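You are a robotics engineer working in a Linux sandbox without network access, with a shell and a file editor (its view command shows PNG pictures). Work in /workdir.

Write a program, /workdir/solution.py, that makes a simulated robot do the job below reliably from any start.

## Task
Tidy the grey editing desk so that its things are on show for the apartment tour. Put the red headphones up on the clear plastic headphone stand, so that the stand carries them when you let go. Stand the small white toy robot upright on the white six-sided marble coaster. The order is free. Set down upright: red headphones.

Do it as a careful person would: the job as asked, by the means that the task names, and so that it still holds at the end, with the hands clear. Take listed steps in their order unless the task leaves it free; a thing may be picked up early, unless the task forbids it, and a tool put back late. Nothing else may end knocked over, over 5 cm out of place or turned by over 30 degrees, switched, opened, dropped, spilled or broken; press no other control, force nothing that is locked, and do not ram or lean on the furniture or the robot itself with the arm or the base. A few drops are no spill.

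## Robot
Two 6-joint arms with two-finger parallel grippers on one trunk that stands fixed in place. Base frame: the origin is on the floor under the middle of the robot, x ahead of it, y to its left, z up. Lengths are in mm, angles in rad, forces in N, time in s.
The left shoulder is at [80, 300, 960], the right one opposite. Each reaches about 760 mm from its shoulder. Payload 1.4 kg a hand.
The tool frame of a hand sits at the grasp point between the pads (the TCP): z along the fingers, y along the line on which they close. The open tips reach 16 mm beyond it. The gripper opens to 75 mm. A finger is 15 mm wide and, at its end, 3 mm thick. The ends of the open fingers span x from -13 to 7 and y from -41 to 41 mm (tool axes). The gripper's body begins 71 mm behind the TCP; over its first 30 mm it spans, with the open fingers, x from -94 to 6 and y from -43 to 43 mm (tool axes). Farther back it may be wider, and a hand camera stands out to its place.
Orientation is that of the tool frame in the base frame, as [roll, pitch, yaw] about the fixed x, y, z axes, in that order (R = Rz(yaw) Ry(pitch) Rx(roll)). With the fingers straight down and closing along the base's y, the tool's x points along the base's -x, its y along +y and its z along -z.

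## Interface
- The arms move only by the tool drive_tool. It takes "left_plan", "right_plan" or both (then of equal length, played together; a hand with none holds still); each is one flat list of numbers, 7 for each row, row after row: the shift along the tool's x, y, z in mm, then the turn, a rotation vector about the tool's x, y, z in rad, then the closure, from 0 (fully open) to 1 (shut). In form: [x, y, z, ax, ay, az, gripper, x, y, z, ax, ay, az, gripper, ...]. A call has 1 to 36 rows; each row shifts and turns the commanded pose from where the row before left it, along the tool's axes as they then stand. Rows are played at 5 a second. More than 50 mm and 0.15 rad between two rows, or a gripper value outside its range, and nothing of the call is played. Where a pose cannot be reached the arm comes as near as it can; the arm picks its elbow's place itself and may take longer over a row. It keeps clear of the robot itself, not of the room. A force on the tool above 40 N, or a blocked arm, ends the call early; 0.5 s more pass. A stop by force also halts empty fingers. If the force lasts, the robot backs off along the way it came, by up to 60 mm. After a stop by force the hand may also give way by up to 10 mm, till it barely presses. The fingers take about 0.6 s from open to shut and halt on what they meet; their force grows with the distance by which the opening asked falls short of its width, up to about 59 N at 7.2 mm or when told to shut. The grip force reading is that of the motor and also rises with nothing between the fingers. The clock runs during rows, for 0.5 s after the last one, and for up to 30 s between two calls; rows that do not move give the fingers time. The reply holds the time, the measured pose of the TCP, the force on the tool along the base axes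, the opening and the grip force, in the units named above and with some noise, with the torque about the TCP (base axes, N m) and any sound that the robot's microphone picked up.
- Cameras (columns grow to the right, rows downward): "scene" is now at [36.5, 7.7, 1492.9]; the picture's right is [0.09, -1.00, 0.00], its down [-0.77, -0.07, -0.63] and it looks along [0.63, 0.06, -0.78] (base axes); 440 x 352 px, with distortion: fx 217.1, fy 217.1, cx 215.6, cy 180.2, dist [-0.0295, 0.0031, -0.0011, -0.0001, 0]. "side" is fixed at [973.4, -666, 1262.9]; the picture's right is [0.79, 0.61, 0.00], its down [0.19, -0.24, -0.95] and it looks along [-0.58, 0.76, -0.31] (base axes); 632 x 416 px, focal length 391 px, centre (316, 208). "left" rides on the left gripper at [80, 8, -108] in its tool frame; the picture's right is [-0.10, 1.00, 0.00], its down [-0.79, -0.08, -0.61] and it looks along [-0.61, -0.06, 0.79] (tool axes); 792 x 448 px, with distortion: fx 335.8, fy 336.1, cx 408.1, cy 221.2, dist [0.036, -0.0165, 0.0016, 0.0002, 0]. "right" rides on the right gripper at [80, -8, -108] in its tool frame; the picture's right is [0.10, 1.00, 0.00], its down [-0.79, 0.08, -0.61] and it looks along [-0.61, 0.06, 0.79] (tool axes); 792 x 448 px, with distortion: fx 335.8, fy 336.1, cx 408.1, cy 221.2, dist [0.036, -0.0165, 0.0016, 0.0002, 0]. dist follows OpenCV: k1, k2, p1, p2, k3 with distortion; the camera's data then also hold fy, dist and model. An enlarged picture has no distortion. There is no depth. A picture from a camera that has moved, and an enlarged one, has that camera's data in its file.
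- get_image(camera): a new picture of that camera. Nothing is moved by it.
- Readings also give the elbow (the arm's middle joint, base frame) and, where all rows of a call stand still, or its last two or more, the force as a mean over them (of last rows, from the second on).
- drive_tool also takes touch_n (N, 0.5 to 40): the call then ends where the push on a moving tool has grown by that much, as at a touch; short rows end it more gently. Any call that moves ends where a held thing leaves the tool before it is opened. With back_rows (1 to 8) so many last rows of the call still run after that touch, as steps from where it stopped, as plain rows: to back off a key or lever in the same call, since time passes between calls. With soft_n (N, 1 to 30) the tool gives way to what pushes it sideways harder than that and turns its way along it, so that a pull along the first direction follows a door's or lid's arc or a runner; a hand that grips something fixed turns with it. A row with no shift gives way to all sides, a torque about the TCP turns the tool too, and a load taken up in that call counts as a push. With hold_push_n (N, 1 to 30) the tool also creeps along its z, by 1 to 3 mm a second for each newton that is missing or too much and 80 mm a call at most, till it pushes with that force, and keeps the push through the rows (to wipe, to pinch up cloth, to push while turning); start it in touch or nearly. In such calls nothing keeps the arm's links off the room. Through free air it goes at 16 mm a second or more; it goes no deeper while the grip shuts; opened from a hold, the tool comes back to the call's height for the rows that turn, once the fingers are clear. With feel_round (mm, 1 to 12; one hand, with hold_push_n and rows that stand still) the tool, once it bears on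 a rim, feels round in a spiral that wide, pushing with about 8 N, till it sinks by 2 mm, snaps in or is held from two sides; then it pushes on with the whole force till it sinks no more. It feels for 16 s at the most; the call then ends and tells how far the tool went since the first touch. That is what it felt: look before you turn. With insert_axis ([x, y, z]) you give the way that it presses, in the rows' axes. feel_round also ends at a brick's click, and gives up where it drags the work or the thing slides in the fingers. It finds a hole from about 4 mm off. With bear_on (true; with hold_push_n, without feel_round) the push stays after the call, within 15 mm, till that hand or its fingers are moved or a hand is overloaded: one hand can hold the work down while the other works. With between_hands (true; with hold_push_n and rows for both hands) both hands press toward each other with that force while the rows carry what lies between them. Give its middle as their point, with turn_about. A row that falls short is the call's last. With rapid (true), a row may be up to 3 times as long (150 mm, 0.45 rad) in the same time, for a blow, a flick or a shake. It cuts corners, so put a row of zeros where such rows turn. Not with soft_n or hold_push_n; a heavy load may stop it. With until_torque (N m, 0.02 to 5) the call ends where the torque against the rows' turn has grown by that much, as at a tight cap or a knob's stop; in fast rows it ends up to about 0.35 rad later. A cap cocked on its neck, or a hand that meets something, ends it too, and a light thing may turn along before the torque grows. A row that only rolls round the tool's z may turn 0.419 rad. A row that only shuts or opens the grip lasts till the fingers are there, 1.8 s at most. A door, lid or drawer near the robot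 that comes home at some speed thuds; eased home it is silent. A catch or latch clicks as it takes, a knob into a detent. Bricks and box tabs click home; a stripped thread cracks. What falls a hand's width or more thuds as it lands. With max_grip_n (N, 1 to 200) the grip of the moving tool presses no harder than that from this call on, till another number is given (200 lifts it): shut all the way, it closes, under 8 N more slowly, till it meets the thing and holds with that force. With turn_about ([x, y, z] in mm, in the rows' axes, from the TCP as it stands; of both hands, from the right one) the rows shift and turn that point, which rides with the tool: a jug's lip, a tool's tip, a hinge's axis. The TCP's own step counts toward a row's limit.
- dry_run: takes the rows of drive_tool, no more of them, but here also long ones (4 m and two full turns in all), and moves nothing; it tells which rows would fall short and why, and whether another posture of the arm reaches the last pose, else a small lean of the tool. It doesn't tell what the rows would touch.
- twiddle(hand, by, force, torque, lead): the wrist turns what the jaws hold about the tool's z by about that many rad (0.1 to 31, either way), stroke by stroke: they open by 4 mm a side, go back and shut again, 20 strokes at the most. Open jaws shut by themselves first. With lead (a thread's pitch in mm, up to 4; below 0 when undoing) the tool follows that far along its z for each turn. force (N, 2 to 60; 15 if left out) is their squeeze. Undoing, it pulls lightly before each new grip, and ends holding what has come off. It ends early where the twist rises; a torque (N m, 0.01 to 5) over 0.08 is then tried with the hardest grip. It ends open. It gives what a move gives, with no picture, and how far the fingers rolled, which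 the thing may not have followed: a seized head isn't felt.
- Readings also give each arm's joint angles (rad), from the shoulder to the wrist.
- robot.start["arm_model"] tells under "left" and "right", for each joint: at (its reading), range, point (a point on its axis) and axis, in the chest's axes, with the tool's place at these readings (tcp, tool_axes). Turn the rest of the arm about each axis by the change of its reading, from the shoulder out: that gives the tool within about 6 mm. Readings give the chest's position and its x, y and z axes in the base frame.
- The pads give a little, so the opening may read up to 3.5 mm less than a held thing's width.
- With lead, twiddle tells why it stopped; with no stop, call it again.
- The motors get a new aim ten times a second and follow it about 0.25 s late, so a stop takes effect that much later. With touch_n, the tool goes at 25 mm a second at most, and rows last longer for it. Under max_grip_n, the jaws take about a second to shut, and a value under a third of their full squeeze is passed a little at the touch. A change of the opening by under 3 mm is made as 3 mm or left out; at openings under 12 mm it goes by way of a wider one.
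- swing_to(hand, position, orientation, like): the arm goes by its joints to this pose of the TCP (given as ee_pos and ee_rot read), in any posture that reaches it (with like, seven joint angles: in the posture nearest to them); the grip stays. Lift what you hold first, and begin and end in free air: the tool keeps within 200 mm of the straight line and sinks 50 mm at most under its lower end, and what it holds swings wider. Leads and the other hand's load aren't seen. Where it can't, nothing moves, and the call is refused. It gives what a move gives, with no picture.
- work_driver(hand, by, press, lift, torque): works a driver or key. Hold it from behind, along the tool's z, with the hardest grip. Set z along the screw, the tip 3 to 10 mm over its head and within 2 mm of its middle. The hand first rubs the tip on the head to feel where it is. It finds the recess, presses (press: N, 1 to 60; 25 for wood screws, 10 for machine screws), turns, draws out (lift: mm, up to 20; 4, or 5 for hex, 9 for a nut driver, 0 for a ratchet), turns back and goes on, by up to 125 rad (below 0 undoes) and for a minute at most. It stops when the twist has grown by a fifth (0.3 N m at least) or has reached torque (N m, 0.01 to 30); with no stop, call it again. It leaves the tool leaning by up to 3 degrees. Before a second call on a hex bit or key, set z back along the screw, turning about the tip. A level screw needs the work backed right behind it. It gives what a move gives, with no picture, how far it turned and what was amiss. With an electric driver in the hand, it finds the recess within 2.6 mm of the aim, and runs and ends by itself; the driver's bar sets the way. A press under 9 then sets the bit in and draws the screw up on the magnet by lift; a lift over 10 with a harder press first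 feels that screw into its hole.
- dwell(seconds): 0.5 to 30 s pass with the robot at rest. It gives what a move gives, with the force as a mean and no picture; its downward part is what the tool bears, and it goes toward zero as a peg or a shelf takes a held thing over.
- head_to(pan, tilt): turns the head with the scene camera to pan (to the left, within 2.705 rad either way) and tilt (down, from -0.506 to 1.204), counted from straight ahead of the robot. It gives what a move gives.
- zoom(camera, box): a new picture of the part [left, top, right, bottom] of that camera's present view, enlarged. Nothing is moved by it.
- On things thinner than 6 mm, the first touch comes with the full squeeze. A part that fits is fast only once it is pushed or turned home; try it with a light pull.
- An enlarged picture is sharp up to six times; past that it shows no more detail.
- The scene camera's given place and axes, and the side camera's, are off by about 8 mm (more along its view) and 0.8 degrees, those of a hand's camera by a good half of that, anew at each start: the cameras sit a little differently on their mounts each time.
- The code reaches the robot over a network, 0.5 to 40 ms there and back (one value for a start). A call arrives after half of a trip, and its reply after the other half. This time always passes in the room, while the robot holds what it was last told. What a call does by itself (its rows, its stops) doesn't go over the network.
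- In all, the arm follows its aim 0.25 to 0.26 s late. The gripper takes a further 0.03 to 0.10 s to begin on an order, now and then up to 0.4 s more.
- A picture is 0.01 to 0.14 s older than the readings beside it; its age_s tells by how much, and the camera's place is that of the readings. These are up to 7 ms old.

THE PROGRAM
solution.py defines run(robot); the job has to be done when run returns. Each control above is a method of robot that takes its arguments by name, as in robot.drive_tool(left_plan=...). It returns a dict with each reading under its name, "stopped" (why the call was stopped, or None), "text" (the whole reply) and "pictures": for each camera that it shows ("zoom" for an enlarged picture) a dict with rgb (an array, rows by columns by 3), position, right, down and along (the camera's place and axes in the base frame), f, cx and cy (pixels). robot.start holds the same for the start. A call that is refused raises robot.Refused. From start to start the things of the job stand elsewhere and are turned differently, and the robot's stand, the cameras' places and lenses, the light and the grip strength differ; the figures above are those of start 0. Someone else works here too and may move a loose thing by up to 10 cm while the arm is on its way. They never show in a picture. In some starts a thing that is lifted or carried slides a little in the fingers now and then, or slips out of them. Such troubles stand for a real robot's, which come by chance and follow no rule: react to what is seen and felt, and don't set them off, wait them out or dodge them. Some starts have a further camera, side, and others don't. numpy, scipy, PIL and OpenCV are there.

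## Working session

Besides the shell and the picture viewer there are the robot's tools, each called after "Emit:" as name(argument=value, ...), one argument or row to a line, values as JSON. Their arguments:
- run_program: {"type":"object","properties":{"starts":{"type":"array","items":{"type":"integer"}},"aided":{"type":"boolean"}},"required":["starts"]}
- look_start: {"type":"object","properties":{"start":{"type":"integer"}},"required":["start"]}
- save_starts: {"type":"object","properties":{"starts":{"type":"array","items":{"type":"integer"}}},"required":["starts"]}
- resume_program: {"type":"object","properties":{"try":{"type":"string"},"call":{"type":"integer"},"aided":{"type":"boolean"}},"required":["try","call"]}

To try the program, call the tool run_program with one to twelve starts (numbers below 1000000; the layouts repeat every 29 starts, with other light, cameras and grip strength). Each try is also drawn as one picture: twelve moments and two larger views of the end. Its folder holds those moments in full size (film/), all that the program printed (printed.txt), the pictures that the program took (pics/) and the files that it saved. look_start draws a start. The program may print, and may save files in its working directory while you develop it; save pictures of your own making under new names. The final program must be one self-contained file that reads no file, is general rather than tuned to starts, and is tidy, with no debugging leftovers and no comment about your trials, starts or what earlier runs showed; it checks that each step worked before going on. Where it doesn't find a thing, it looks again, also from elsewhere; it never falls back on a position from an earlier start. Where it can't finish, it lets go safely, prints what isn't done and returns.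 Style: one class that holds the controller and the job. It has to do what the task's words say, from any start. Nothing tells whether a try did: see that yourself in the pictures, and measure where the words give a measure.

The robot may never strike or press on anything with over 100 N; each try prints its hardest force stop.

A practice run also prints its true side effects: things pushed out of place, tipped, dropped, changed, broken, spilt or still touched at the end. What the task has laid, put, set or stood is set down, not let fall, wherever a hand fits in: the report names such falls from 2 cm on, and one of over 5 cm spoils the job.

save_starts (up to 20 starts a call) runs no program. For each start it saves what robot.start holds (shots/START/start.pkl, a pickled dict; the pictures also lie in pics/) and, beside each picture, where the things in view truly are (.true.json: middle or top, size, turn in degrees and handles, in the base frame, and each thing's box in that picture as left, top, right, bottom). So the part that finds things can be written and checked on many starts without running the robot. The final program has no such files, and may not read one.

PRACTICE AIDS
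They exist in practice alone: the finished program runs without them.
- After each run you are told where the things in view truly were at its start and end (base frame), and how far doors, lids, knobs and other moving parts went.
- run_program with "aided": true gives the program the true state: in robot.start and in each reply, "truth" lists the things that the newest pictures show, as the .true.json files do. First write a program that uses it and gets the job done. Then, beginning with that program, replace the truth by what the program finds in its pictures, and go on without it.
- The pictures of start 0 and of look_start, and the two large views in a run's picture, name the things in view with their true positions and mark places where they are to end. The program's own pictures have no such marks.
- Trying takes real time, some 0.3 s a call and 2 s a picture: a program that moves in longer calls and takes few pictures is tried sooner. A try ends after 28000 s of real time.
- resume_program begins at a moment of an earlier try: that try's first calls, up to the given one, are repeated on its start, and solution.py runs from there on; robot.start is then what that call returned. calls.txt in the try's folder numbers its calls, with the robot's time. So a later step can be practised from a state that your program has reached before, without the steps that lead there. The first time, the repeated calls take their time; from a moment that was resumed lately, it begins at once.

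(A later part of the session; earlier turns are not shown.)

Emit:
run_program(
  starts=[3,8],
  aided=true,
)

```text
start 3: the program ran to its end; ended at 101 s after 115 calls; force stops 0; side effects: none; picture: runs/009_start3/film.png
truly, at the start (base frame, mm): red headphones middle [460.0, -7.0, 794.0], turned 45.0 degrees; headphone stand middle [793.0, -255.0, 880.0], turned 108.0 degrees; toy robot middle [709.0, 136.0, 917.0], turned -93.0 degrees; marble coaster middle [599.0, -214.0, 765.0], turned 138.0 degrees; wide video plug middle [308.0, 380.0, 764.0], turned -148.0 degrees; left monitor middle [392.0, 544.0, 935.0], turned -26.0 degrees; memory stick middle [244.0, 495.0, 864.0], turned -41.0 degrees; charging cable middle [616.0, 270.0, 763.0]; left monitor screen middle [383.0, 528.0, 1080.0], turned to -0.0 degrees (shut -2.0, open 18.0); left desk drawer middle [139.0, 376.0, 683.0], slid to 0.0 (shut 0.0, open 300.0); left white drawer middle [228.0, 601.0, 792.0], slid to 0.0 (shut 0.0, open 180.0); right desk drawer middle [595.0, -80.0, 683.0], slid to 0.0 (shut 0.0, open 180.0); right monitor middle [779.0, 157.0, 935.0], turned -66.0 degrees; right monitor screen middle [762.0, 150.0, 1080.0], turned to -0.0 degrees (shut -2.0, open 18.0)
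truly, at the end (base frame, mm): red headphones middle [794.0, -254.0, 904.0], turned 75.0 degrees; headphone stand middle [793.0, -255.0, 880.0], turned 108.0 degrees; toy robot middle [610.0, -218.0, 819.0], turned -132.0 degrees; marble coaster middle [599.0, -214.0, 765.0], turned 138.0 degrees; wide video plug middle [308.0, 380.0, 764.0], turned -148.0 degrees; left monitor screen middle [383.0, 528.0, 1080.0], turned to -0.0 degrees (shut -2.0, open 18.0); memory stick middle [244.0, 495.0, 864.0], turned -41.0 degrees; left monitor middle [392.0, 544.0, 935.0], turned -26.0 degrees; charging cable middle [616.0, 270.0, 763.0]; left desk drawer middle [139.0, 376.0, 683.0], slid to 0.0 (shut 0.0, open 300.0); left white drawer middle [228.0, 601.0, 792.0], slid to 0.0 (shut 0.0, open 180.0)
truly, parts that move: left monitor screen turns from -2 (shut) to 18 (open) degrees: -0 at the start, -0 to -0 on the way, -0 at the end; left desk drawer slides from 0 (shut) to 300 (open) mm: 0 at the start, 0 to 0 on the way, 0 at the end; left white drawer slides from 0 (shut) to 180 (open) mm: 0 at the start, 0 to 0 on the way, 0 at the end; right desk drawer slides from 0 (shut) to 180 (open) mm: 0 at the start, 0 to 0 on the way, 0 at the end; right monitor screen turns from -2 (shut) to 18 (open) degrees: -0 at the start, -0.1 to -0 on the way, -0.1 at the end; left monitor power button slides from 0 (shut) to 2 (open) mm: -0 at the start, -0 to -0 on the way, -0 at the end; right white drawer slides from 0 (shut) to 180 (open) mm: 0 at the start, 0 to 0 on the way, 0 at the end; right monitor power button slides from 0 (shut) to 2 (open) mm: -0 at the start, -0 to -0 on the way, -0 at the end
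Setback: the toy has been moved.
Done: the headphones on the stand.
Done: the toy on the coaster.
calls 115 cpu 18

start 8: the program ran to its end; ended at 86 s after 96 calls; force stops 0; side effects: none; picture: runs/009_start8/film.png
truly, at the start (base frame, mm): red headphones middle [425.0, 28.0, 794.0], turned 45.0 degrees; headphone stand middle [643.0, -308.0, 880.0], turned -38.0 degrees; toy robot middle [674.0, 172.0, 917.0], turned -93.0 degrees; marble coaster middle [619.0, -76.0, 765.0], turned 152.0 degrees; wide video plug middle [273.0, 416.0, 764.0], turned -148.0 degrees; charging cable middle [580.0, 306.0, 763.0]; left monitor power button middle [562.0, 442.0, 936.0], slid to -0.0 (shut 0.0, open 2.0); left monitor middle [356.0, 580.0, 935.0], turned -26.0 degrees; memory stick middle [208.0, 530.0, 864.0], turned -41.0 degrees; left monitor screen middle [347.0, 563.0, 1080.0], turned to -0.0 degrees (shut -2.0, open 18.0); right monitor middle [744.0, 192.0, 935.0], turned -66.0 degrees; right desk drawer middle [560.0, -45.0, 683.0], slid to 0.0 (shut 0.0, open 180.0); right monitor screen middle [726.0, 186.0, 1080.0], turned to -0.0 degrees (shut -2.0, open 18.0); left white drawer middle [192.0, 637.0, 792.0], slid to 0.0 (shut 0.0, open 180.0); card reader middle [192.0, 656.0, 868.0], turned -57.0 degrees; plug adapter middle [122.0, 631.0, 863.0], turned -20.0 degrees
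truly, at the end (base frame, mm): red headphones middle [644.0, -309.0, 904.0], turned 77.0 degrees; headphone stand middle [643.0, -308.0, 880.0], turned -38.0 degrees; toy robot middle [632.0, -75.0, 819.0], turned -119.0 degrees; marble coaster middle [619.0, -76.0, 765.0], turned 152.0 degrees; wide video plug middle [273.0, 416.0, 764.0], turned -148.0 degrees; memory stick middle [208.0, 530.0, 864.0], turned -41.0 degrees; left monitor screen middle [347.0, 563.0, 1080.0], turned to -0.0 degrees (shut -2.0, open 18.0); left monitor middle [356.0, 580.0, 935.0], turned -26.0 degrees; card reader middle [192.0, 656.0, 868.0], turned -57.0 degrees; charging cable middle [580.0, 306.0, 763.0]; left white drawer middle [192.0, 637.0, 792.0], slid to 0.0 (shut 0.0, open 180.0)
truly, parts that move: left monitor power button slides from 0 (shut) to 2 (open) mm: -0 at the start, -0 to -0 on the way, -0 at the end; left monitor screen turns from -2 (shut) to 18 (open) degrees: -0 at the start, -0 to -0 on the way, -0 at the end; right desk drawer slides from 0 (shut) to 180 (open) mm: 0 at the start, 0 to 0 on the way, 0 at the end; right monitor screen turns from -2 (shut) to 18 (open) degrees: -0 at the start, -0.1 to -0 on the way, -0.1 at the end; left white drawer slides from 0 (shut) to 180 (open) mm: 0 at the start, 0 to 0 on the way, 0 at the end; right white drawer slides from 0 (shut) to 180 (open) mm: 0 at the start, 0 to 0 on the way, 0 at the end; right monitor power button slides from 0 (shut) to 2 (open) mm: -0 at the start, -0 to -0 on the way, -0 at the end; printer print button slides from 0 (shut) to 2 (open) mm: -0 at the start, -0 to -0 on the way, -0 at the end
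Done: the headphones on the stand.
Done: the toy on the coaster.
calls 96 cpu 16
```

```bash
cd /workdir && cut -c1-230 runs/009_start3/dev.txt | grep -v '^ *[0-9]* *confirm\|^ *[0-9]* *watch' | head -330
```

```text
  0 survey headphones
  0   clear_hands
  1     drive left 9 t=2 [330.7 329.  980.2] F [3.8, -0.2, 2.0] gap 75.1  
  2     drive right 9 t=5 [ 330.8 -359.4  970.1] F [4.8, 0.5, 2.5] gap 75.1  
  4   search room 25 0.72 [ 25.9 -14.5   4.8] yaw -44 tilt 0.7  1.1s
  4   locate stand
  5     search stand 54 0.90 [ 782.3 -226.6  880.3] yaw 107 tilt 0.5  TRUE [ 793. -255.  880.] yaw 108 tilt 0 0.7s
  6     -> True stand [ 784.  -226.9  879.2] yaw 107 tilt 0.2 TRUE [ 793. -255.  880.] yaw 108 tilt 0
  6   locate coaster
  7     search coaster 18 0.96 [ 587.7 -186.5  765.3] yaw 18 tilt 0.6  TRUE [ 599. -214.  765.] yaw 138 tilt 0 0.3s
  8     -> True coaster [ 588.6 -186.4  764.7] yaw 18 tilt 0.8 TRUE [ 599. -214.  765.] yaw 138 tilt 0
  8   locate headphones
  9     search headphones 180 0.74 [449.6  18.2 794.7] yaw 44 tilt 101.4  TRUE [460.  -7. 794.] yaw 45 tilt 101 1.8s
 10     -> True headphones [449.4  18.4 796. ] yaw 44 tilt 101.3 TRUE [460.  -7. 794.] yaw 45 tilt 101
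 10   locate toy
 11     search toy 72 0.79 [698.9 163.8 916.9] yaw -92 tilt 0.3  TRUE [709. 136. 917.] yaw -93 tilt 0 0.7s
 12     -> True toy [698.  163.7 917.4] yaw -92 tilt 1.0 TRUE [709. 136. 917.] yaw -93 tilt 0
 12 is_on_base headphones
 12 -> False off [-268.9  179.4 -221.9]
 12 plan headphones
 12 -> right g0 stop None
 12 pick headphones right 30
 12   travel right
 13     drive right 12 t=14 [414.2 -82.3 922.9] F [-10.5, -5.8, -2.8] gap 75.1  
 14   -> True headphones [449.4  18.4 795.8] yaw 45 tilt 101.4 TRUE [460.  -7. 794.] yaw 45 tilt 101
 14   sight right headphones 42 True
 15     search fingers 4 0.69 [-5.   1.2 -1. ] yaw 0 tilt 0.2  0.1s
 15     search headphones 15 0.71 [463.6   0.1 800.2] yaw 41 tilt 102.5  TRUE [460.  -7. 794.] yaw 45 tilt 101 0.5s
 15   -> [449.4  18.4 795. ] yaw 41 tilt 101.0 bias [-13.4  23.5  -1.6] lean [ 2.3 -0.8  0.3] mount 0.69
 16   drive right 7 t=16 [427.5 -80.6 857.6] F [-4.5, 0.3, 1.1] gap 75.1  
 16   sight right headphones 15 True
 17     search fingers 4 0.68 [-5.   1.5 -0.9] yaw 0 tilt 0.2  0.1s
 17     search headphones 15 0.62 [453.4  16.3 795.3] yaw 41 tilt 100.8  TRUE [460.  -7. 794.] yaw 45 tilt 101 0.4s
 17   -> [449.4  18.4 795. ] yaw 41 tilt 101.0 bias [-17.1  25.7  -1.8] lean [ 2.4 -0.6  0.4] mount 0.69
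 18   drive right 4 t=18 [423.1 -78.4 824. ] F [0.3, -0.3, 1.4] gap 75.1  
 18   sight right headphones 12 True
 19     search fingers 4 0.67 [-5.1  1.4 -0.8] yaw 0 tilt 0.3  0.1s
 19     search headphones 15 0.57 [449.5  18.2 794.4] yaw 41 tilt 101.1  TRUE [460.  -7. 794.] yaw 45 tilt 101 0.4s
 19   -> [449.4  18.4 795. ] yaw 41 tilt 101.0 bias [-17.3  26.   -1. ] lean [ 2.5 -0.6  0.4] mount 0.69
 20   drive right 4 t=20 [419.4 -75.9 785.9] F [0.4, -1.4, 1.3] gap 75.1  
 21   drive right 1 t=21 [415.3 -73.5 783.6] F [-2.5, -1.8, 1.8] gap 75.1  
 22   drive right 1 t=22 [415.2 -73.5 784.1] F [-5.5, -1.6, 0.7] gap 75.1  
 23   drive right 1 t=22 [416.  -72.8 784.1] F [-2.6, -0.5, 0.6] gap 75.1  
 24   drive right 4 t=24 [418.3 -70.3 784.7] F [2.3, 0.6, 0.7] gap 31.1  
 24 draw_clear
 25   drive right 4 t=25 [411.2 -78.5 795.9] F [2.3, 0.8, -5.7] gap 30.7 load [442.5  10.6 801. ] yaw 41 tilt 100.3 TRUE [459. -16. 798.] yaw 41 tilt 100 
 26   drive right 3 t=26 [421.1 -75.3 812.9] F [-1.4, -0.8, -4.7] gap 30.3 load [452.8  13.5 821.2] yaw 41 tilt 99.9 TRUE [471. -13. 807.] yaw 39 tilt 94 
 26 carry
 27     search headphones 17 0.73 [458.4  12.8 811.4] yaw 39 tilt 94.8  TRUE [471. -13. 807.] yaw 39 tilt 94 0.3s
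 27     -> True stand [ 783.  -226.8  880.1] yaw 106 tilt 0.3 TRUE [ 793. -255.  880.] yaw 108 tilt 0
 27   -> 19.9
 28   drive right 8 t=29 [ 531.1 -144.4  890.3] F [-7.4, -1.1, -5.1] gap 30.3 load [552.2 -52.4 874.6] yaw 49 tilt 65.1 TRUE [562. -78. 868.] yaw 50 tilt 66 
 29     search headphones 17 0.78 [552.9 -51.7 869.2] yaw 50 tilt 65.1  TRUE [562. -78. 868.] yaw 50 tilt 65 0.3s
 29       search stand 18 0.00 [ 783.  -226.8  880. ] yaw 9 tilt 0.0  TRUE [ 793. -255.  880.] yaw 108 tilt 0 0.1s
 29       search stand 0 0.00 None  TRUE [ 793. -255.  880.] yaw 108 tilt 0 0.0s
 29     -> False stand [ 783.  -226.8  880.1] yaw 106 tilt 0.3 TRUE [ 793. -255.  880.] yaw 108 tilt 0
 29   -> 2.8
 30   drive right 8 t=32 [ 608.9 -216.9  923.2] F [10.9, 3.3, -2.7] gap 30.3 load [ 624.9 -128.2  885.8] yaw 62 tilt 34.1 TRUE [ 632. -153.  878.] yaw 63 tilt 36 
 31     search headphones 17 0.76 [ 621.8 -125.8  880.3] yaw 63 tilt 35.5  TRUE [ 632. -153.  878.] yaw 63 tilt 36 0.3s
 31       search stand 18 0.54 [ 783.3 -226.8  879.9] yaw 108 tilt 0.4  TRUE [ 793. -255.  880.] yaw 108 tilt 0 0.1s
 31       search stand 0 0.00 None  TRUE [ 793. -255.  880.] yaw 108 tilt 0 0.0s
 31     -> True stand [ 783.3 -226.8  879.9] yaw 107 tilt 0.4 TRUE [ 793. -255.  880.] yaw 108 tilt 0
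 31   -> 3.6
 32   drive right 8 t=35 [ 669.4 -280.9  982.2] F [0.8, 0.1, 2.8] gap 30.3 load [ 690.  -197.   928.8] yaw 76 tilt 1.8 TRUE [ 702. -221.  921.] yaw 77 tilt 4 
 33     search headphones 17 0.74 [ 691.6 -193.8  922.6] yaw 76 tilt 4.2  TRUE [ 702. -221.  921.] yaw 77 tilt 4 0.3s
 33     -> True stand [ 783.6 -226.8  879.6] yaw 107 tilt 0.3 TRUE [ 793. -255.  880.] yaw 108 tilt 0
 33   -> 5.9
 33 -> [ 783.  -226.8  905.1] yaw 75 tilt 0.0
 33 hang
 34   drive right 3 t=36 [ 686.4 -292.7  983.6] F [-6.5, 1.6, -1.6] gap 30.3 load [ 713.2 -207.3  923.4] yaw 75 tilt 1.1 TRUE [ 723. -234.  920.] yaw 76 tilt 1 
 35     search headphones 17 0.75 [ 713.8 -206.6  920.5] yaw 75 tilt 1.4  TRUE [ 723. -234.  920.] yaw 76 tilt 1 0.3s
 35     -> True stand [ 783.4 -226.8  879.7] yaw 107 tilt 0.4 TRUE [ 793. -255.  880.] yaw 108 tilt 0
 35   -> 1.5
 36   drive right 2 t=37 [ 687.6 -294.3  988.1] F [-4.9, 0.4, -2.6] gap 30.3 load [ 716.  -208.3  925.3] yaw 75 tilt 0.8 TRUE [ 726. -235.  924.] yaw 76 tilt 0 
 37     search headphones 17 0.75 [ 716.  -208.   924.4] yaw 75 tilt 1.0  TRUE [ 726. -235.  924.] yaw 76 tilt 0 0.3s
 37     -> True stand [ 783.3 -226.8  879.7] yaw 107 tilt 0.4 TRUE [ 793. -255.  880.] yaw 108 tilt 0
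 37   -> 0.5
 38   drive right 1 t=38 [ 688.3 -295.8  991.7] F [0.1, 2.2, -2.9] gap 30.3 load [ 717.5 -209.4  928.5] yaw 75 tilt 0.2 TRUE [ 727. -237.  928.] yaw 76 tilt 1 
 39     search headphones 17 0.74 [ 717.6 -209.8  928. ] yaw 75 tilt 0.1  TRUE [ 727. -237.  928.] yaw 76 tilt 1 0.4s
 39     -> True stand [ 783.3 -226.8  879.8] yaw 107 tilt 0.4 TRUE [ 793. -255.  880.] yaw 108 tilt 0
 39   -> 0.3
 40   drive right 3 t=40 [ 709.  -301.2 1009.1] F [-10.0, -0.8, -2.3] gap 30.0 load [ 740.4 -215.4  946.1] yaw 75 tilt 1.7 TRUE [ 754. -244.  946.] yaw 72 tilt 2 
 41     search headphones 17 0.74 [ 743.4 -216.4  946.9] yaw 72 tilt 2.0  TRUE [ 754. -244.  946.] yaw 72 tilt 2 0.3s
 41     -> True stand [ 783.6 -226.7  879.8] yaw 107 tilt 0.2 TRUE [ 793. -255.  880.] yaw 108 tilt 0
 41   -> 7.3
 42   drive right 2 t=41 [ 712.  -303.3  995.7] F [-10.4, 0.6, -1.7] gap 30.0 load [ 740.1 -216.8  932.7] yaw 74 tilt 0.1 TRUE [ 751. -245.  932.] yaw 75 tilt 0 
 43     search headphones 17 0.74 [ 740.8 -217.8  932.8] yaw 74 tilt 0.1  TRUE [ 751. -245.  932.] yaw 75 tilt 0 0.4s
 43     -> True stand [ 783.5 -226.8  879.9] yaw 107 tilt 0.2 TRUE [ 793. -255.  880.] yaw 108 tilt 0
 43   -> 0.6
 44   drive right 3 t=43 [ 731.7 -305.9  996.2] F [-9.2, 0.8, -1.6] gap 30.0 load [ 759.5 -219.9  933.5] yaw 75 tilt 0.1 TRUE [ 770. -247.  932.] yaw 76 tilt 0 
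 45     search headphones 17 0.76 [ 761.5 -219.7  932.2] yaw 75 tilt 0.1  TRUE [ 770. -247.  932.] yaw 76 tilt 0 0.3s
 45     -> True stand [ 783.5 -226.8  879.8] yaw 107 tilt 0.2 TRUE [ 793. -255.  880.] yaw 108 tilt 0
 45   -> 1.2
 46   drive right 2 t=44 [ 742.1 -310.1  996.6] F [-9.0, 1.0, -2.6] gap 30.0 load [ 771.9 -223.9  932.6] yaw 75 tilt 0.1 TRUE [ 781. -251.  933.] yaw 76 tilt 0 
 47     search headphones 17 0.75 [ 772.5 -223.7  932.1] yaw 75 tilt 0.3  TRUE [ 781. -251.  933.] yaw 76 tilt 0 0.3s
 47     -> True stand [ 783.6 -226.8  879.7] yaw 107 tilt 0.2 TRUE [ 793. -255.  880.] yaw 108 tilt 0
 47   -> 0.5
 48   drive right 1 t=45 [ 749.8 -312.5  995. ] F [-11.5, 0.6, -2.7] gap 30.0 load [ 779.9 -225.9  930.7] yaw 75 tilt 0.1 TRUE [ 789. -253.  931.] yaw 76 tilt 1 
 49     search headphones 17 0.75 [ 780.  -226.   930.7] yaw 75 tilt 0.2  TRUE [ 789. -253.  931.] yaw 76 tilt 1 0.4s
 49     -> True stand [ 783.5 -226.8  879.7] yaw 107 tilt 0.3 TRUE [ 793. -255.  880.] yaw 108 tilt 0
 49   -> 0.6
 49   lower 904.6704398573521
 50     drive right 1 t=46 [ 750.1 -312.6  991.8] F [-11.1, 1.2, -0.9] gap 30.0 load [ 780.2 -226.1  927.4] yaw 75 tilt 0.1 TRUE [ 789. -254.  928.] yaw 76 tilt 0 
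 51     drive right 1 t=47 [ 751.2 -312.9  986.9] F [-1.5, 0.5, -1.5] gap 30.0 load [ 781.2 -226.4  922.5] yaw 75 tilt 0.1 TRUE [ 789. -254.  923.] yaw 76 tilt 0 
 52     drive right 1 t=48 [ 751.5 -313.1  985.4] F [0.7, 0.1, -0.4] gap 30.0 load [ 782.1 -226.7  921.1] yaw 75 tilt 0.5 TRUE [ 791. -254.  921.] yaw 76 tilt 1 
 53     drive right 1 t=48 [ 751.2 -313.3  977.1] F [1.6, 0.1, -0.4] gap 30.0 load [ 781.6 -226.9  912.8] yaw 75 tilt 0.2 TRUE [ 790. -254.  913.] yaw 76 tilt 1 
 54     drive right 1 t=49 [ 751.7 -313.3  972.3] F [-5.3, 0.5, 0.7] gap 30.0 load [ 782.3 -226.9  908. ] yaw 75 tilt 0.4 TRUE [ 790. -254.  909.] yaw 76 tilt 1 
 55     drive right 1 t=50 [ 752.2 -313.1  969.7] F [-4.0, 0.1, 0.9] gap 30.0 load [ 783.5 -226.6  906. ] yaw 75 tilt 1.1 TRUE [ 792. -254.  906.] yaw 76 tilt 2 
 56     drive right 1 t=50 [ 752.5 -313.2  969.2] F [0.3, 1.1, 0.1] gap 30.0 load [ 784.5 -226.8  905.7] yaw 75 tilt 1.7 TRUE [ 793. -254.  906.] yaw 76 tilt 2 
 57     search headphones 17 0.72 [ 782.5 -226.   906.6] yaw 75 tilt 1.7  TRUE [ 793. -254.  906.] yaw 76 tilt 2 0.3s
 57     -> True stand [ 783.3 -226.7  880. ] yaw 107 tilt 0.2 TRUE [ 793. -255.  880.] yaw 108 tilt 0
 57   -> 1.1
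 57   is_on_base headphones
 57   -> True off [-3.6  0.7  1.6]
 57 let_go
 58   drive right 4 t=52 [ 754.  -312.7  978.2] F [0.4, -0.3, 0.4] gap 55.9  
 59   drive right 7 t=54 [ 683.  -309.1  972.7] F [6.7, -0.2, -2.0] gap 55.9  
 59 survey headphones
 59   clear_hands
 59     travel right
 60       drive right 14 t=58 [ 326.9 -357.5  975.6] F [2.1, 0.4, -1.6] gap 74.7  
 60   locate stand
 61     -> True stand [ 783.2 -226.6  879.9] yaw 107 tilt 0.2 TRUE [ 793. -255.  880.] yaw 108 tilt 0
 61   locate coaster
 62     -> True coaster [ 588.5 -186.5  764.8] yaw 18 tilt 0.8 TRUE [ 599. -214.  765.] yaw 138 tilt 0
 62   locate headphones
 63     -> True headphones [ 782.5 -226.3  905.7] yaw 75 tilt 0.5 TRUE [ 794. -254.  904.] yaw 75 tilt 0
 63   locate toy
 64     -> True toy [697.9 163.7 917.4] yaw -92 tilt 0.9 TRUE [709. 136. 917.] yaw -93 tilt 0
 64 is_on_base headphones
 64 -> True off [-0.5 -0.4  0.7]
 64 survey toy
 64   clear_hands
 64   locate stand
 65     -> True stand [ 783.2 -226.7  879.9] yaw 107 tilt 0.2 TRUE [ 793. -255.  880.] yaw 108 tilt 0
 65   locate coaster
 66     -> True coaster [ 588.4 -186.4  764.9] yaw 18 tilt 0.8 TRUE [ 599. -214.  765.] yaw 138 tilt 0
 66   locate headphones
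 67     -> True headphones [ 782.5 -226.4  905.8] yaw 75 tilt 0.5 TRUE [ 794. -254.  904.] yaw 75 tilt 0
 67   locate toy
 68     -> True toy [697.9 163.7 917.4] yaw -92 tilt 0.9 TRUE [709. 136. 917.] yaw -93 tilt 0
 68 is_on_base toy
 68 -> False off [109.5 350.1  99. ]
 68 plan toy
 68 -> left g4 stop None
 68 pick toy left 53
 68   travel left
 69     drive left 12 t=61 [558.5 173.1 952.1] F [-6.2, 4.5, 1.3] gap 75.1  
 70     search toy 24 0.53 [699.6 163.9 916.5] yaw 87 tilt 0.2  TRUE [709. 136. 917.] yaw -93 tilt 0 0.2s
 70     search toy 144 0.27 [721.3 170.9 898.3] yaw 54 tilt 89.5  TRUE [709. 136. 917.] yaw -93 tilt 0 0.4s
 70     search toy 24 0.59 [702.1 165.2 914. ] yaw 88 tilt 2.3  TRUE [709. 136. 917.] yaw -93 tilt 0 0.2s
 70   -> True toy [702.1 165.2 914. ] yaw 88 tilt 2.3 TRUE [709. 136. 917.] yaw -93 tilt 0
 70 XX pick the toy has been moved
 70 survey toy
 70   clear_hands
 70     travel left
 71       drive left 11 t=65 [332.2 327.5 977.9] F [-4.1, -1.8, -3.8] gap 75.1  
 71   locate stand
 72     -> True stand [ 783.2 -226.7  879.9] yaw 107 tilt 0.2 TRUE [ 793. -255.  880.] yaw 108 tilt 0
 72   locate coaster
 73     -> True coaster [ 588.5 -186.4  764.9] yaw 18 tilt 0.8 TRUE [ 599. -214.  765.] yaw 138 tilt 0
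 73   locate headphones
 74     -> True headphones [ 782.5 -226.4  905.9] yaw 75 tilt 0.4 TRUE [ 794. -254.  904.] yaw 75 tilt 0
 74   locate toy
 75     -> True toy [697.5 163.9 916.9] yaw 85 tilt 3.1 TRUE [709. 136. 917.] yaw -93 tilt 0
 75 is_on_base toy
 75 -> False off [109.  350.3  98.5]
 75 plan toy
 75 -> left g20 stop None
 75 pick toy left 53
 75   travel left
 76     drive left 11 t=68 [560.6 175.8 959.3] F [-3.7, 2.7, 0.8] gap 75.1  
 77     search toy 24 0.45 [699.  163.5 916.8] yaw -95 tilt 0.9  TRUE [709. 136. 917.] yaw -93 tilt 0 0.2s
 77     search toy 144 0.29 [721.9 168.6 898.1] yaw 176 tilt 89.8  TRUE [709. 136. 917.] yaw -93 tilt 0 0.4s
 77     search toy 24 0.55 [697.5 163.8 915.7] yaw 79 tilt 11.1  TRUE [709. 136. 917.] yaw -93 tilt 0 0.2s
 77   -> True toy [697.5 163.8 915.7] yaw 79 tilt 11.1 TRUE [709. 136. 917.] yaw -93 tilt 0
 77   sight left toy 42 True
 78     search fingers 4 0.68 [-3.  -4.8 -3.6] yaw 0 tilt 0.2  0.1s
 78     search toy 15 0.72 [693.3 160.9 912.2] yaw 85 tilt 7.8  TRUE [709. 136. 917.] yaw -93 tilt 0 0.3s
 78   -> [697.5 163.8 917. ] yaw 85 tilt 7.8 bias [-13.1  28.9   3.7] lean [0. 0. 0.] mount 0.68
 79   drive left 7 t=71 [633.9 166.4 976.5] F [-6.9, 1.6, -1.0] gap 75.1  
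 79   sight left toy 15 True
 80     search fingers 4 0.69 [-2.9 -5.2 -3.4] yaw 0 tilt 0.1  0.1s
 80     search toy 15 0.70 [697.7 167.1 918. ] yaw 85 tilt 5.2  TRUE [709. 136. 917.] yaw -93 tilt 0 0.2s
 80   -> [697.5 163.8 917. ] yaw 86 tilt 0.0 bias [-18.3  26.2  -3.2] lean [ 0.1 -5.2 -0.3] mount 0.69
 81   drive left 3 t=73 [655.6 165.8 953.5] F [-3.3, 1.0, 0.9] gap 75.1  
 81   sight left toy 12 True
 82     search fingers 4 0.70 [-3.1 -4.8 -3.3] yaw 0 tilt 0.1  0.1s
 82     search toy 15 0.72 [695.8 163.  915.3] yaw 86 tilt 3.0  TRUE [709. 136. 917.] yaw -93 tilt 0 0.2s
 82   -> [697.5 163.8 917. ] yaw 86 tilt 0.0 bias [-14.6  26.7   0.5] lean [ 0.  -2.2 -0.2] mount 0.70
 83   drive left 4 t=74 [693.7 162.9 945.8] F [-7.2, 2.3, 0.6] gap 75.1  
 84   drive left 4 t=76 [695.1 163.5 947.6] F [-4.4, 1.7, 0.3] gap 52.5  
 84 draw_clear
 85   drive left 4 t=78 [687.1 164.7 956.5] F [2.5, -1.5, -1.7] gap 52.5 load [688.6 165.2 925.8] yaw 86 tilt 1.7 TRUE [701. 138. 925.] yaw -93 tilt 2 
 86   drive left 3 t=79 [684.6 166.8 973.5] F [7.4, -3.6, -2.3] gap 52.5 load [686.5 167.3 942.9] yaw 87 tilt 1.0 TRUE [698. 140. 941.] yaw -92 tilt 2 
 86 carry
 88     search toy 17 0.59 [685.9 166.9 941.7] yaw 89 tilt 5.4  TRUE [698. 140. 941.] yaw -92 tilt 2 0.2s
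 88     -> True coaster [ 588.5 -186.4  764.9] yaw 18 tilt 0.8 TRUE [ 599. -214.  765.] yaw 138 tilt 0
 88   -> 11.1
 89   drive left 7 t=82 [649.2  31.8 996.1] F [-7.6, 5.0, -2.4] gap 52.5 load [652.2  33.2 964.5] yaw 71 tilt 6.3 TRUE [666.   8. 965.] yaw -110 tilt 5 
 91     search toy 17 0.55 [653.7  33.1 964.6] yaw 71 tilt 5.2  TRUE [666.   8. 965.] yaw -110 tilt 5 0.2s
 91     -> True coaster [ 588.6 -186.4  764.8] yaw 18 tilt 0.8 TRUE [ 599. -214.  765.] yaw 138 tilt 0
 91   -> 9.0
 92   drive left 7 t=84 [618.4 -77.1 940.8] F [-7.2, 6.6, -0.7] gap 52.5 load [622.4 -76.9 909.2] yaw 59 tilt 4.4 TRUE [ 635. -101.  908.] yaw -122 tilt 5 
 94     search toy 17 0.57 [622.  -76.8 909.4] yaw 59 tilt 6.1  TRUE [ 635. -101.  908.] yaw -122 tilt 5 0.2s
 94     -> True coaster [ 588.6 -186.4  764.7] yaw 18 tilt 0.8 TRUE [ 599. -214.  765.] yaw 138 tilt 0
 94   -> 9.5
 95   drive left 6 t=86 [ 589.4 -185.   893.2] F [-14.2, 12.9, 1.1] gap 52.5 load [ 593.5 -188.9  862.1] yaw 50 tilt 0.7 TRUE [ 607. -214.  859.] yaw -132 tilt 5 
 97     search toy 17 0.52 [ 593.4 -188.8  861.9] yaw 49 tilt 0.8  TRUE [ 607. -214.  859.] yaw -132 tilt 5 0.2s
 97     -> True coaster [ 588.2 -186.2  765.3] yaw 18 tilt 1.0 TRUE [ 599. -214.  765.] yaw 138 tilt 0
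 97   -> 1.5
 97 -> [ 588.5 -186.4  818.4] yaw 50 tilt 0.0
 97 set_down
 98   drive left 4 t=87 [ 583.9 -183.6  867.8] F [-4.2, 3.9, 1.7] gap 52.5 load [ 587.5 -187.1  836.4] yaw 49 tilt 0.0 TRUE [ 602. -211.  834.] yaw -132 tilt 4 
100     search toy 17 0.51 [ 587.6 -187.2  835.6] yaw 49 tilt 0.6  TRUE [ 602. -211.  833.] yaw -132 tilt 4 0.2s
100     -> True coaster [ 588.2 -186.3  765.3] yaw 18 tilt 1.1 TRUE [ 599. -214.  765.] yaw 138 tilt 0
100   -> 1.5
100   lower 818.3724520830624
101     drive left 1 t=88 [ 583.9 -183.8  860.7] F [-0.9, 0.8, 1.3] gap 52.5 load [ 587.5 -187.4  828.5] yaw 49 tilt 0.5 TRUE [ 602. -211.  826.] yaw -132 tilt 4 
102     drive left 1 t=89 [ 583.5 -183.8  854.5] F [-1.4, 2.4, 1.5] gap 52.5 load [ 587.2 -187.4  822.3] yaw 49 tilt 0.5 TRUE [ 601. -211.  820.] yaw -132 tilt 4 
103     drive left 1 t=90 [ 584.9 -184.1  854.3] F [-2.4, 3.4, 2.3] gap 52.5 load [ 588.8 -187.9  822.1] yaw 49 tilt 1.2 TRUE [ 603. -212.  820.] yaw -132 tilt 4 
104     drive left 1 t=90 [ 585.8 -185.5  853.6] F [-11.5, 10.9, 4.3] gap 52.5 load [ 590.2 -189.7  821.5] yaw 49 tilt 2.2 TRUE [ 604. -213.  821.] yaw -132 tilt 5 
105     drive left 1 t=91 [ 586.5 -186.6  853.9] F [-4.2, 5.1, 3.9] gap 52.5 load [ 591.1 -191.1  821.9] yaw 49 tilt 3.0 TRUE [ 606. -215.  821.] yaw -132 tilt 6 
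107   search toy 17 0.53 [ 591.2 -191.3  822.3] yaw 49 tilt 4.6  TRUE [ 606. -215.  821.] yaw -132 tilt 6 0.2s
107   -> True coaster [ 588.3 -186.2  765.3] yaw 18 tilt 1.0 TRUE [ 599. -214.  765.] yaw 138 tilt 0
107 -> 3.7
107 is_on_base toy
107 -> True off [ 2.9 -5.1  3.5]
107 let_go
108   drive left 4 t=93 [ 586.9 -186.1  854. ] F [-2.7, 2.5, 0.9] gap 75.1  
109   drive left 7 t=95 [ 529.9 -133.8  837. ] F [7.1, -5.2, -3.6] gap 75.1  
109 survey toy
109   clear_hands
110     drive left 6 t=97 [487.  -94.8 864.3] F [4.8, -3.4, -2.4] gap 75.1  
110     travel left
111       drive left 18 t=101 [328.3 327.6 987.8] F [-0.5, -1.1, -2.3] gap 75.1  
111   locate stand
112     -> True stand [ 783.2 -226.6  880. ] yaw 107 tilt 0.2 TRUE [ 793. -255.  880.] yaw 108 tilt 0
112   locate coaster
113     -> True coaster [ 588.1 -186.2  765.1] yaw 18 tilt 1.0 TRUE [ 599. -214.  765.] yaw 138 tilt 0
113   locate headphones
114     -> True headphones [ 782.4 -226.4  905.9] yaw 75 tilt 0.4 TRUE [ 794. -254.  904.] yaw 75 tilt 0
114   locate toy
115       search toy 24 0.75 [ 598.7 -190.   818.9] yaw -131 tilt 0.8  TRUE [ 610. -218.  819.] yaw -132 tilt 0 0.2s
115     -> True toy [ 598.7 -190.   818.9] yaw -131 tilt 0.8 TRUE [ 610. -218.  819.] yaw -132 tilt 0
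115 is_on_base toy
115 -> True off [10.5 -3.8  0.4]
115 is_on_base headphones
115 -> True off [-0.8 -0.5  1. ]
115 is_on_base toy
115 -> True off [10.5 -3.8  0.4]
115 give_up
115   clear_hands
```

```bash
cd /workdir && cat > d.sh <<'E'
#!/bin/bash
# d.sh run from to
awk -v a=${2:-0} -v b=${3:-9999} '$1>=a && $1<=b' runs/$1/dev.txt | grep -v '^ *[0-9]* *\(confirm\|watch\|is_on_base\|locate\|clear_hands\)' | grep -v -- '-> True \(stand\|coaster\)' | sed 's/  */ /g; s/\[ /[/g' | cut -c1-${4:-200}
E
chmod +x d.sh; ./d.sh 009_start8 12 24;  ./d.sh 009_start8 60
```

```text
 12 -> True toy [693.5 158.4 917.4] yaw -93 tilt 0.6 TRUE [674. 172. 917.] yaw -93 tilt 0
 12 -> False off [-152.6 270. -222.1]
 12 plan headphones
 12 -> right g0 stop None
 12 pick headphones right 30
 12 travel right
 13 drive right 11 t=14 [407.4 -86.5 924.5] F [-10.3, -3.9, -2.9] gap 74.9 
 14 -> True headphones [444.1 15. 795.9] yaw 44 tilt 101.1 TRUE [425. 28. 794.] yaw 45 tilt 101
 14 sight right headphones 42 True
 15 search fingers 4 0.70 [-0.6 -1. -0.9] yaw 0 tilt 0.4 0.1s
 15 search headphones 15 0.69 [431.9 26.5 787.5] yaw 43 tilt 97.6 TRUE [425. 28. 794.] yaw 45 tilt 101 0.5s
 15 -> [444.1 15. 795. ] yaw 43 tilt 101.0 bias [17. -17.9 2.8] lean [-1.5 3.1 -0. ] mount 0.70
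 16 drive right 7 t=16 [424.8 -83.4 858.7] F [3.0, 1.1, 0.6] gap 74.9 
 16 sight right headphones 15 True
 17 search fingers 4 0.69 [-0.7 -1.2 -0.6] yaw 0 tilt 0.5 0.1s
 17 search headphones 15 0.61 [444.1 16. 794.8] yaw 43 tilt 100.8 TRUE [425. 28. 794.] yaw 45 tilt 101 0.4s
 17 -> [444.1 15. 795. ] yaw 43 tilt 101.0 bias [17.6 -18.5 3.9] lean [-0.8 3.4 0.1] mount 0.70
 18 drive right 4 t=18 [420.9 -82.9 822. ] F [-5.3, -4.0, 1.7] gap 74.9 
 18 sight right headphones 12 True
 19 search fingers 4 0.70 [-0.5 -1.5 -0.8] yaw 0 tilt 0.5 0.1s
 19 search headphones 15 0.56 [443.7 14.2 793.8] yaw 43 tilt 100.8 TRUE [425. 28. 794.] yaw 45 tilt 101 0.5s
 19 -> [444.1 15. 795. ] yaw 43 tilt 101.0 bias [18. -17.9 4.4] lean [-1.2 3.6 0. ] mount 0.70
 20 drive right 4 t=20 [415.9 -77.5 786.7] F [0.6, -0.3, 2.4] gap 74.9 
 21 drive right 4 t=22 [415.3 -76.2 786. ] F [0.4, -0.2, 2.7] gap 31.0 
 21 draw_clear
 22 drive right 4 t=23 [407. -86. 795.4] F [3.0, 1.4, -5.4] gap 31.0 load [436.2 5.4 799.3] yaw 42 tilt 100.4 TRUE [420. 18. 796.] yaw 42 tilt 100 
 23 drive right 3 t=24 [417.5 -81.4 814.4] F [2.6, 1.2, -4.8] gap 31.0 load [446.6 9.9 820.9] yaw 42 tilt 99.6 TRUE [430. 22. 817.] yaw 41 tilt 99 
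 23 carry
 24 search headphones 17 0.78 [450. 8.8 817.1] yaw 40 tilt 98.5 TRUE [430. 22. 817.] yaw 41 tilt 99 0.3s
 24 search stand 18 0.55 [660.8 -320.3 880.3] yaw 141 tilt 0.5 TRUE [643. -308. 880.] yaw -38 tilt 0 0.1s
 24 search stand 0 0.00 None TRUE [643. -308. 880.] yaw -38 tilt 0 0.0s
 24 -> 5.7
 60 -> True headphones [660.6 -321. 906. ] yaw 76 tilt 0.1 TRUE [644. -309. 904.] yaw 77 tilt 0
 61 -> True toy [693.6 158.4 917.3] yaw -93 tilt 0.6 TRUE [674. 172. 917.] yaw -93 tilt 0
 61 -> False off [56.2 247.3 97.6]
 61 plan toy
 61 -> left g0 stop None
 61 pick toy left 53
 61 travel left
 62 drive left 10 t=56 [557.7 169.4 974.4] F [-7.1, 3.1, -1.0] gap 74.9 
 63 search toy 24 0.43 [693.8 160.8 917.1] yaw 88 tilt 1.8 TRUE [674. 172. 917.] yaw -93 tilt 0 0.2s
 63 search toy 144 0.38 [715.6 163.9 898. ] yaw -89 tilt 90.0 TRUE [674. 172. 917.] yaw -93 tilt 0 0.4s
 63 search toy 24 0.53 [690.4 158.4 917.6] yaw 81 tilt 10.2 TRUE [674. 172. 917.] yaw -93 tilt 0 0.2s
 63 -> False toy [693.6 158.4 917.3] yaw -93 tilt 0.6 TRUE [674. 172. 917.] yaw -93 tilt 0
 63 sight left toy 42 False
 64 search fingers 4 0.69 [-6.4 1.4 10.8] yaw 0 tilt 0.8 0.1s
 64 search toy 15 0.69 [691.4 148.3 932.1] yaw -95 tilt 3.2 TRUE [674. 172. 917.] yaw -93 tilt 0 0.3s
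 64 -> [689.6 150.1 926. ] yaw -95 tilt 0.0 bias [18. -17.9 4.4] lean [-0.9 2.4 1.9] mount 0.69
 65 drive left 7 t=60 [624.9 151.9 989.9] F [-1.2, 0.8, 2.2] gap 74.9 
 65 sight left toy 15 False
 66 search fingers 4 0.64 [-5.8 1.3 10.2] yaw 0 tilt 0.9 0.1s
 66 search toy 15 0.74 [689.3 154.8 927.8] yaw -93 tilt 0.7 TRUE [674. 172. 917.] yaw -93 tilt 0 0.2s
 66 -> [690. 154.6 928.6] yaw -93 tilt 0.0 bias [18. -17.9 4.4] lean [-0.9 1.7 1.9] mount 0.69
 67 drive left 3 t=61 [651.2 158.3 972.7] F [-9.5, 1.4, -2.3] gap 74.9 
 67 sight left toy 12 False
 68 search fingers 4 0.65 [-6.3 1.4 10.4] yaw 0 tilt 0.9 0.1s
 68 search toy 15 0.74 [690.5 156.3 928.3] yaw -94 tilt 0.2 TRUE [674. 172. 917.] yaw -93 tilt 0 0.3s
 68 -> [690.7 156.2 928.4] yaw -94 tilt 0.0 bias [18. -17.9 4.4] lean [-0.9 1.5 1.8] mount 0.69
 69 drive left 4 t=63 [687.6 156.5 959.2] F [-9.4, 0.8, -1.2] gap 74.9 
 70 drive left 4 t=65 [688. 156.8 958.4] F [-4.7, 0.2, 0.3] gap 52.5 
 70 draw_clear
 71 drive left 4 t=67 [676.8 158.8 963.8] F [1.4, -0.5, -2.0] gap 52.5 load [678.1 158.6 933.8] yaw -94 tilt 2.8 TRUE [661. 174. 921.] yaw -93 tilt 3 
 72 drive left 3 t=68 [678.1 157.7 985.9] F [2.8, -0.6, -2.6] gap 52.5 load [680.4 157.1 955.9] yaw -94 tilt 0.7 TRUE [664. 173. 943.] yaw -93 tilt 1 
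 72 carry
 74 search toy 17 0.69 [680.4 157.7 956.4] yaw -93 tilt 0.7 TRUE [664. 173. 943.] yaw -93 tilt 1 0.2s
 74 -> 3.4
 75 drive left 8 t=70 [613.6 20.9 975.4] F [6.1, -2.8, -1.8] gap 52.5 load [618.1 19. 946.3] yaw -124 tilt 5.9 TRUE [604. 37. 932.] yaw -123 tilt 4 
 77 search toy 17 0.65 [617.6 19.2 946.5] yaw -124 tilt 6.1 TRUE [604. 37. 932.] yaw -123 tilt 4 0.2s
 77 -> 0.9
 78 drive left 8 t=73 [633.9 -87.1 899.9] F [-6.4, 5.4, -0.4] gap 52.5 load [635.9 -87.9 870.7] yaw -120 tilt 1.9 TRUE [622. -69. 855.] yaw -120 tilt 1 
 80 search toy 17 0.67 [636. -88.2 870.5] yaw -120 tilt 2.0 TRUE [622. -69. 855.] yaw -120 tilt 1 0.2s
 80 -> 0.5
 80 -> [637.3 -89. 819.9] yaw -120 tilt 0.0
 80 set_down
 81 drive left 5 t=74 [635.2 -88.7 864.8] F [-4.4, 2.7, 0.4] gap 52.5 load [636.2 -89.4 835.3] yaw -119 tilt 0.5 TRUE [622. -69. 820.] yaw -119 tilt 3 
 83 search toy 17 0.64 [636.3 -89.2 835.1] yaw -119 tilt 0.3 TRUE [622. -69. 820.] yaw -119 tilt 3 0.2s
 83 -> 0.8
 83 lower 819.8786259579076
 84 drive left 1 t=76 [637.5 -89.4 863.9] F [-6.0, 5.1, 1.4] gap 52.5 load [638.9 -90.1 834.3] yaw -119 tilt 0.7 TRUE [624. -70. 820.] yaw -119 tilt 2 
 85 drive left 1 t=76 [639.4 -91.7 863.3] F [-10.2, 7.3, 2.6] gap 52.5 load [641.1 -92.7 833.7] yaw -119 tilt 1.3 TRUE [627. -72. 819.] yaw -119 tilt 1 
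 86 drive left 1 t=77 [641.1 -93.1 862.7] F [-7.5, 4.5, 4.8] gap 52.5 load [643.1 -94.3 833.1] yaw -119 tilt 2.1 TRUE [629. -74. 819.] yaw -119 tilt 1 
 87 drive left 1 t=78 [643.2 -93.9 862.7] F [-4.4, 2.8, 3.2] gap 52.5 load [645.5 -95.3 833.1] yaw -119 tilt 2.9 TRUE [631. -76. 819.] yaw -119 tilt 1 
 89 search toy 17 0.66 [645.2 -95. 833.7] yaw -119 tilt 3.6 TRUE [631. -76. 819.] yaw -119 tilt 1 0.2s
 89 -> 1.7
 89 -> True off [8.1 -5.4 14.5]
 89 let_go
 90 drive left 4 t=80 [642.2 -93.7 856.6] F [-1.4, 1.2, 1.5] gap 74.6 
 91 drive left 7 t=81 [580. -55.4 865. ] F [8.0, -4.5, -4.0] gap 74.6 
 91 survey toy
 91 travel left
 92 drive left 18 t=86 [328.3 327.5 984.9] F [-1.4, -3.1, -3.9] gap 74.6 
 95 -> True headphones [660.5 -321. 906.1] yaw 76 tilt 0.1 TRUE [644. -309. 904.] yaw 77 tilt 0
 96 -> True toy [649.9 -87.7 819.3] yaw -119 tilt 0.7 TRUE [632. -75. 819.] yaw -119 tilt 0
 96 -> True off [13.9 1.2 -1.5]
 96 -> True off [-1.3 0.3 0.9]
 96 -> True off [13.9 1.2 -1.5]
 96 give_up
```

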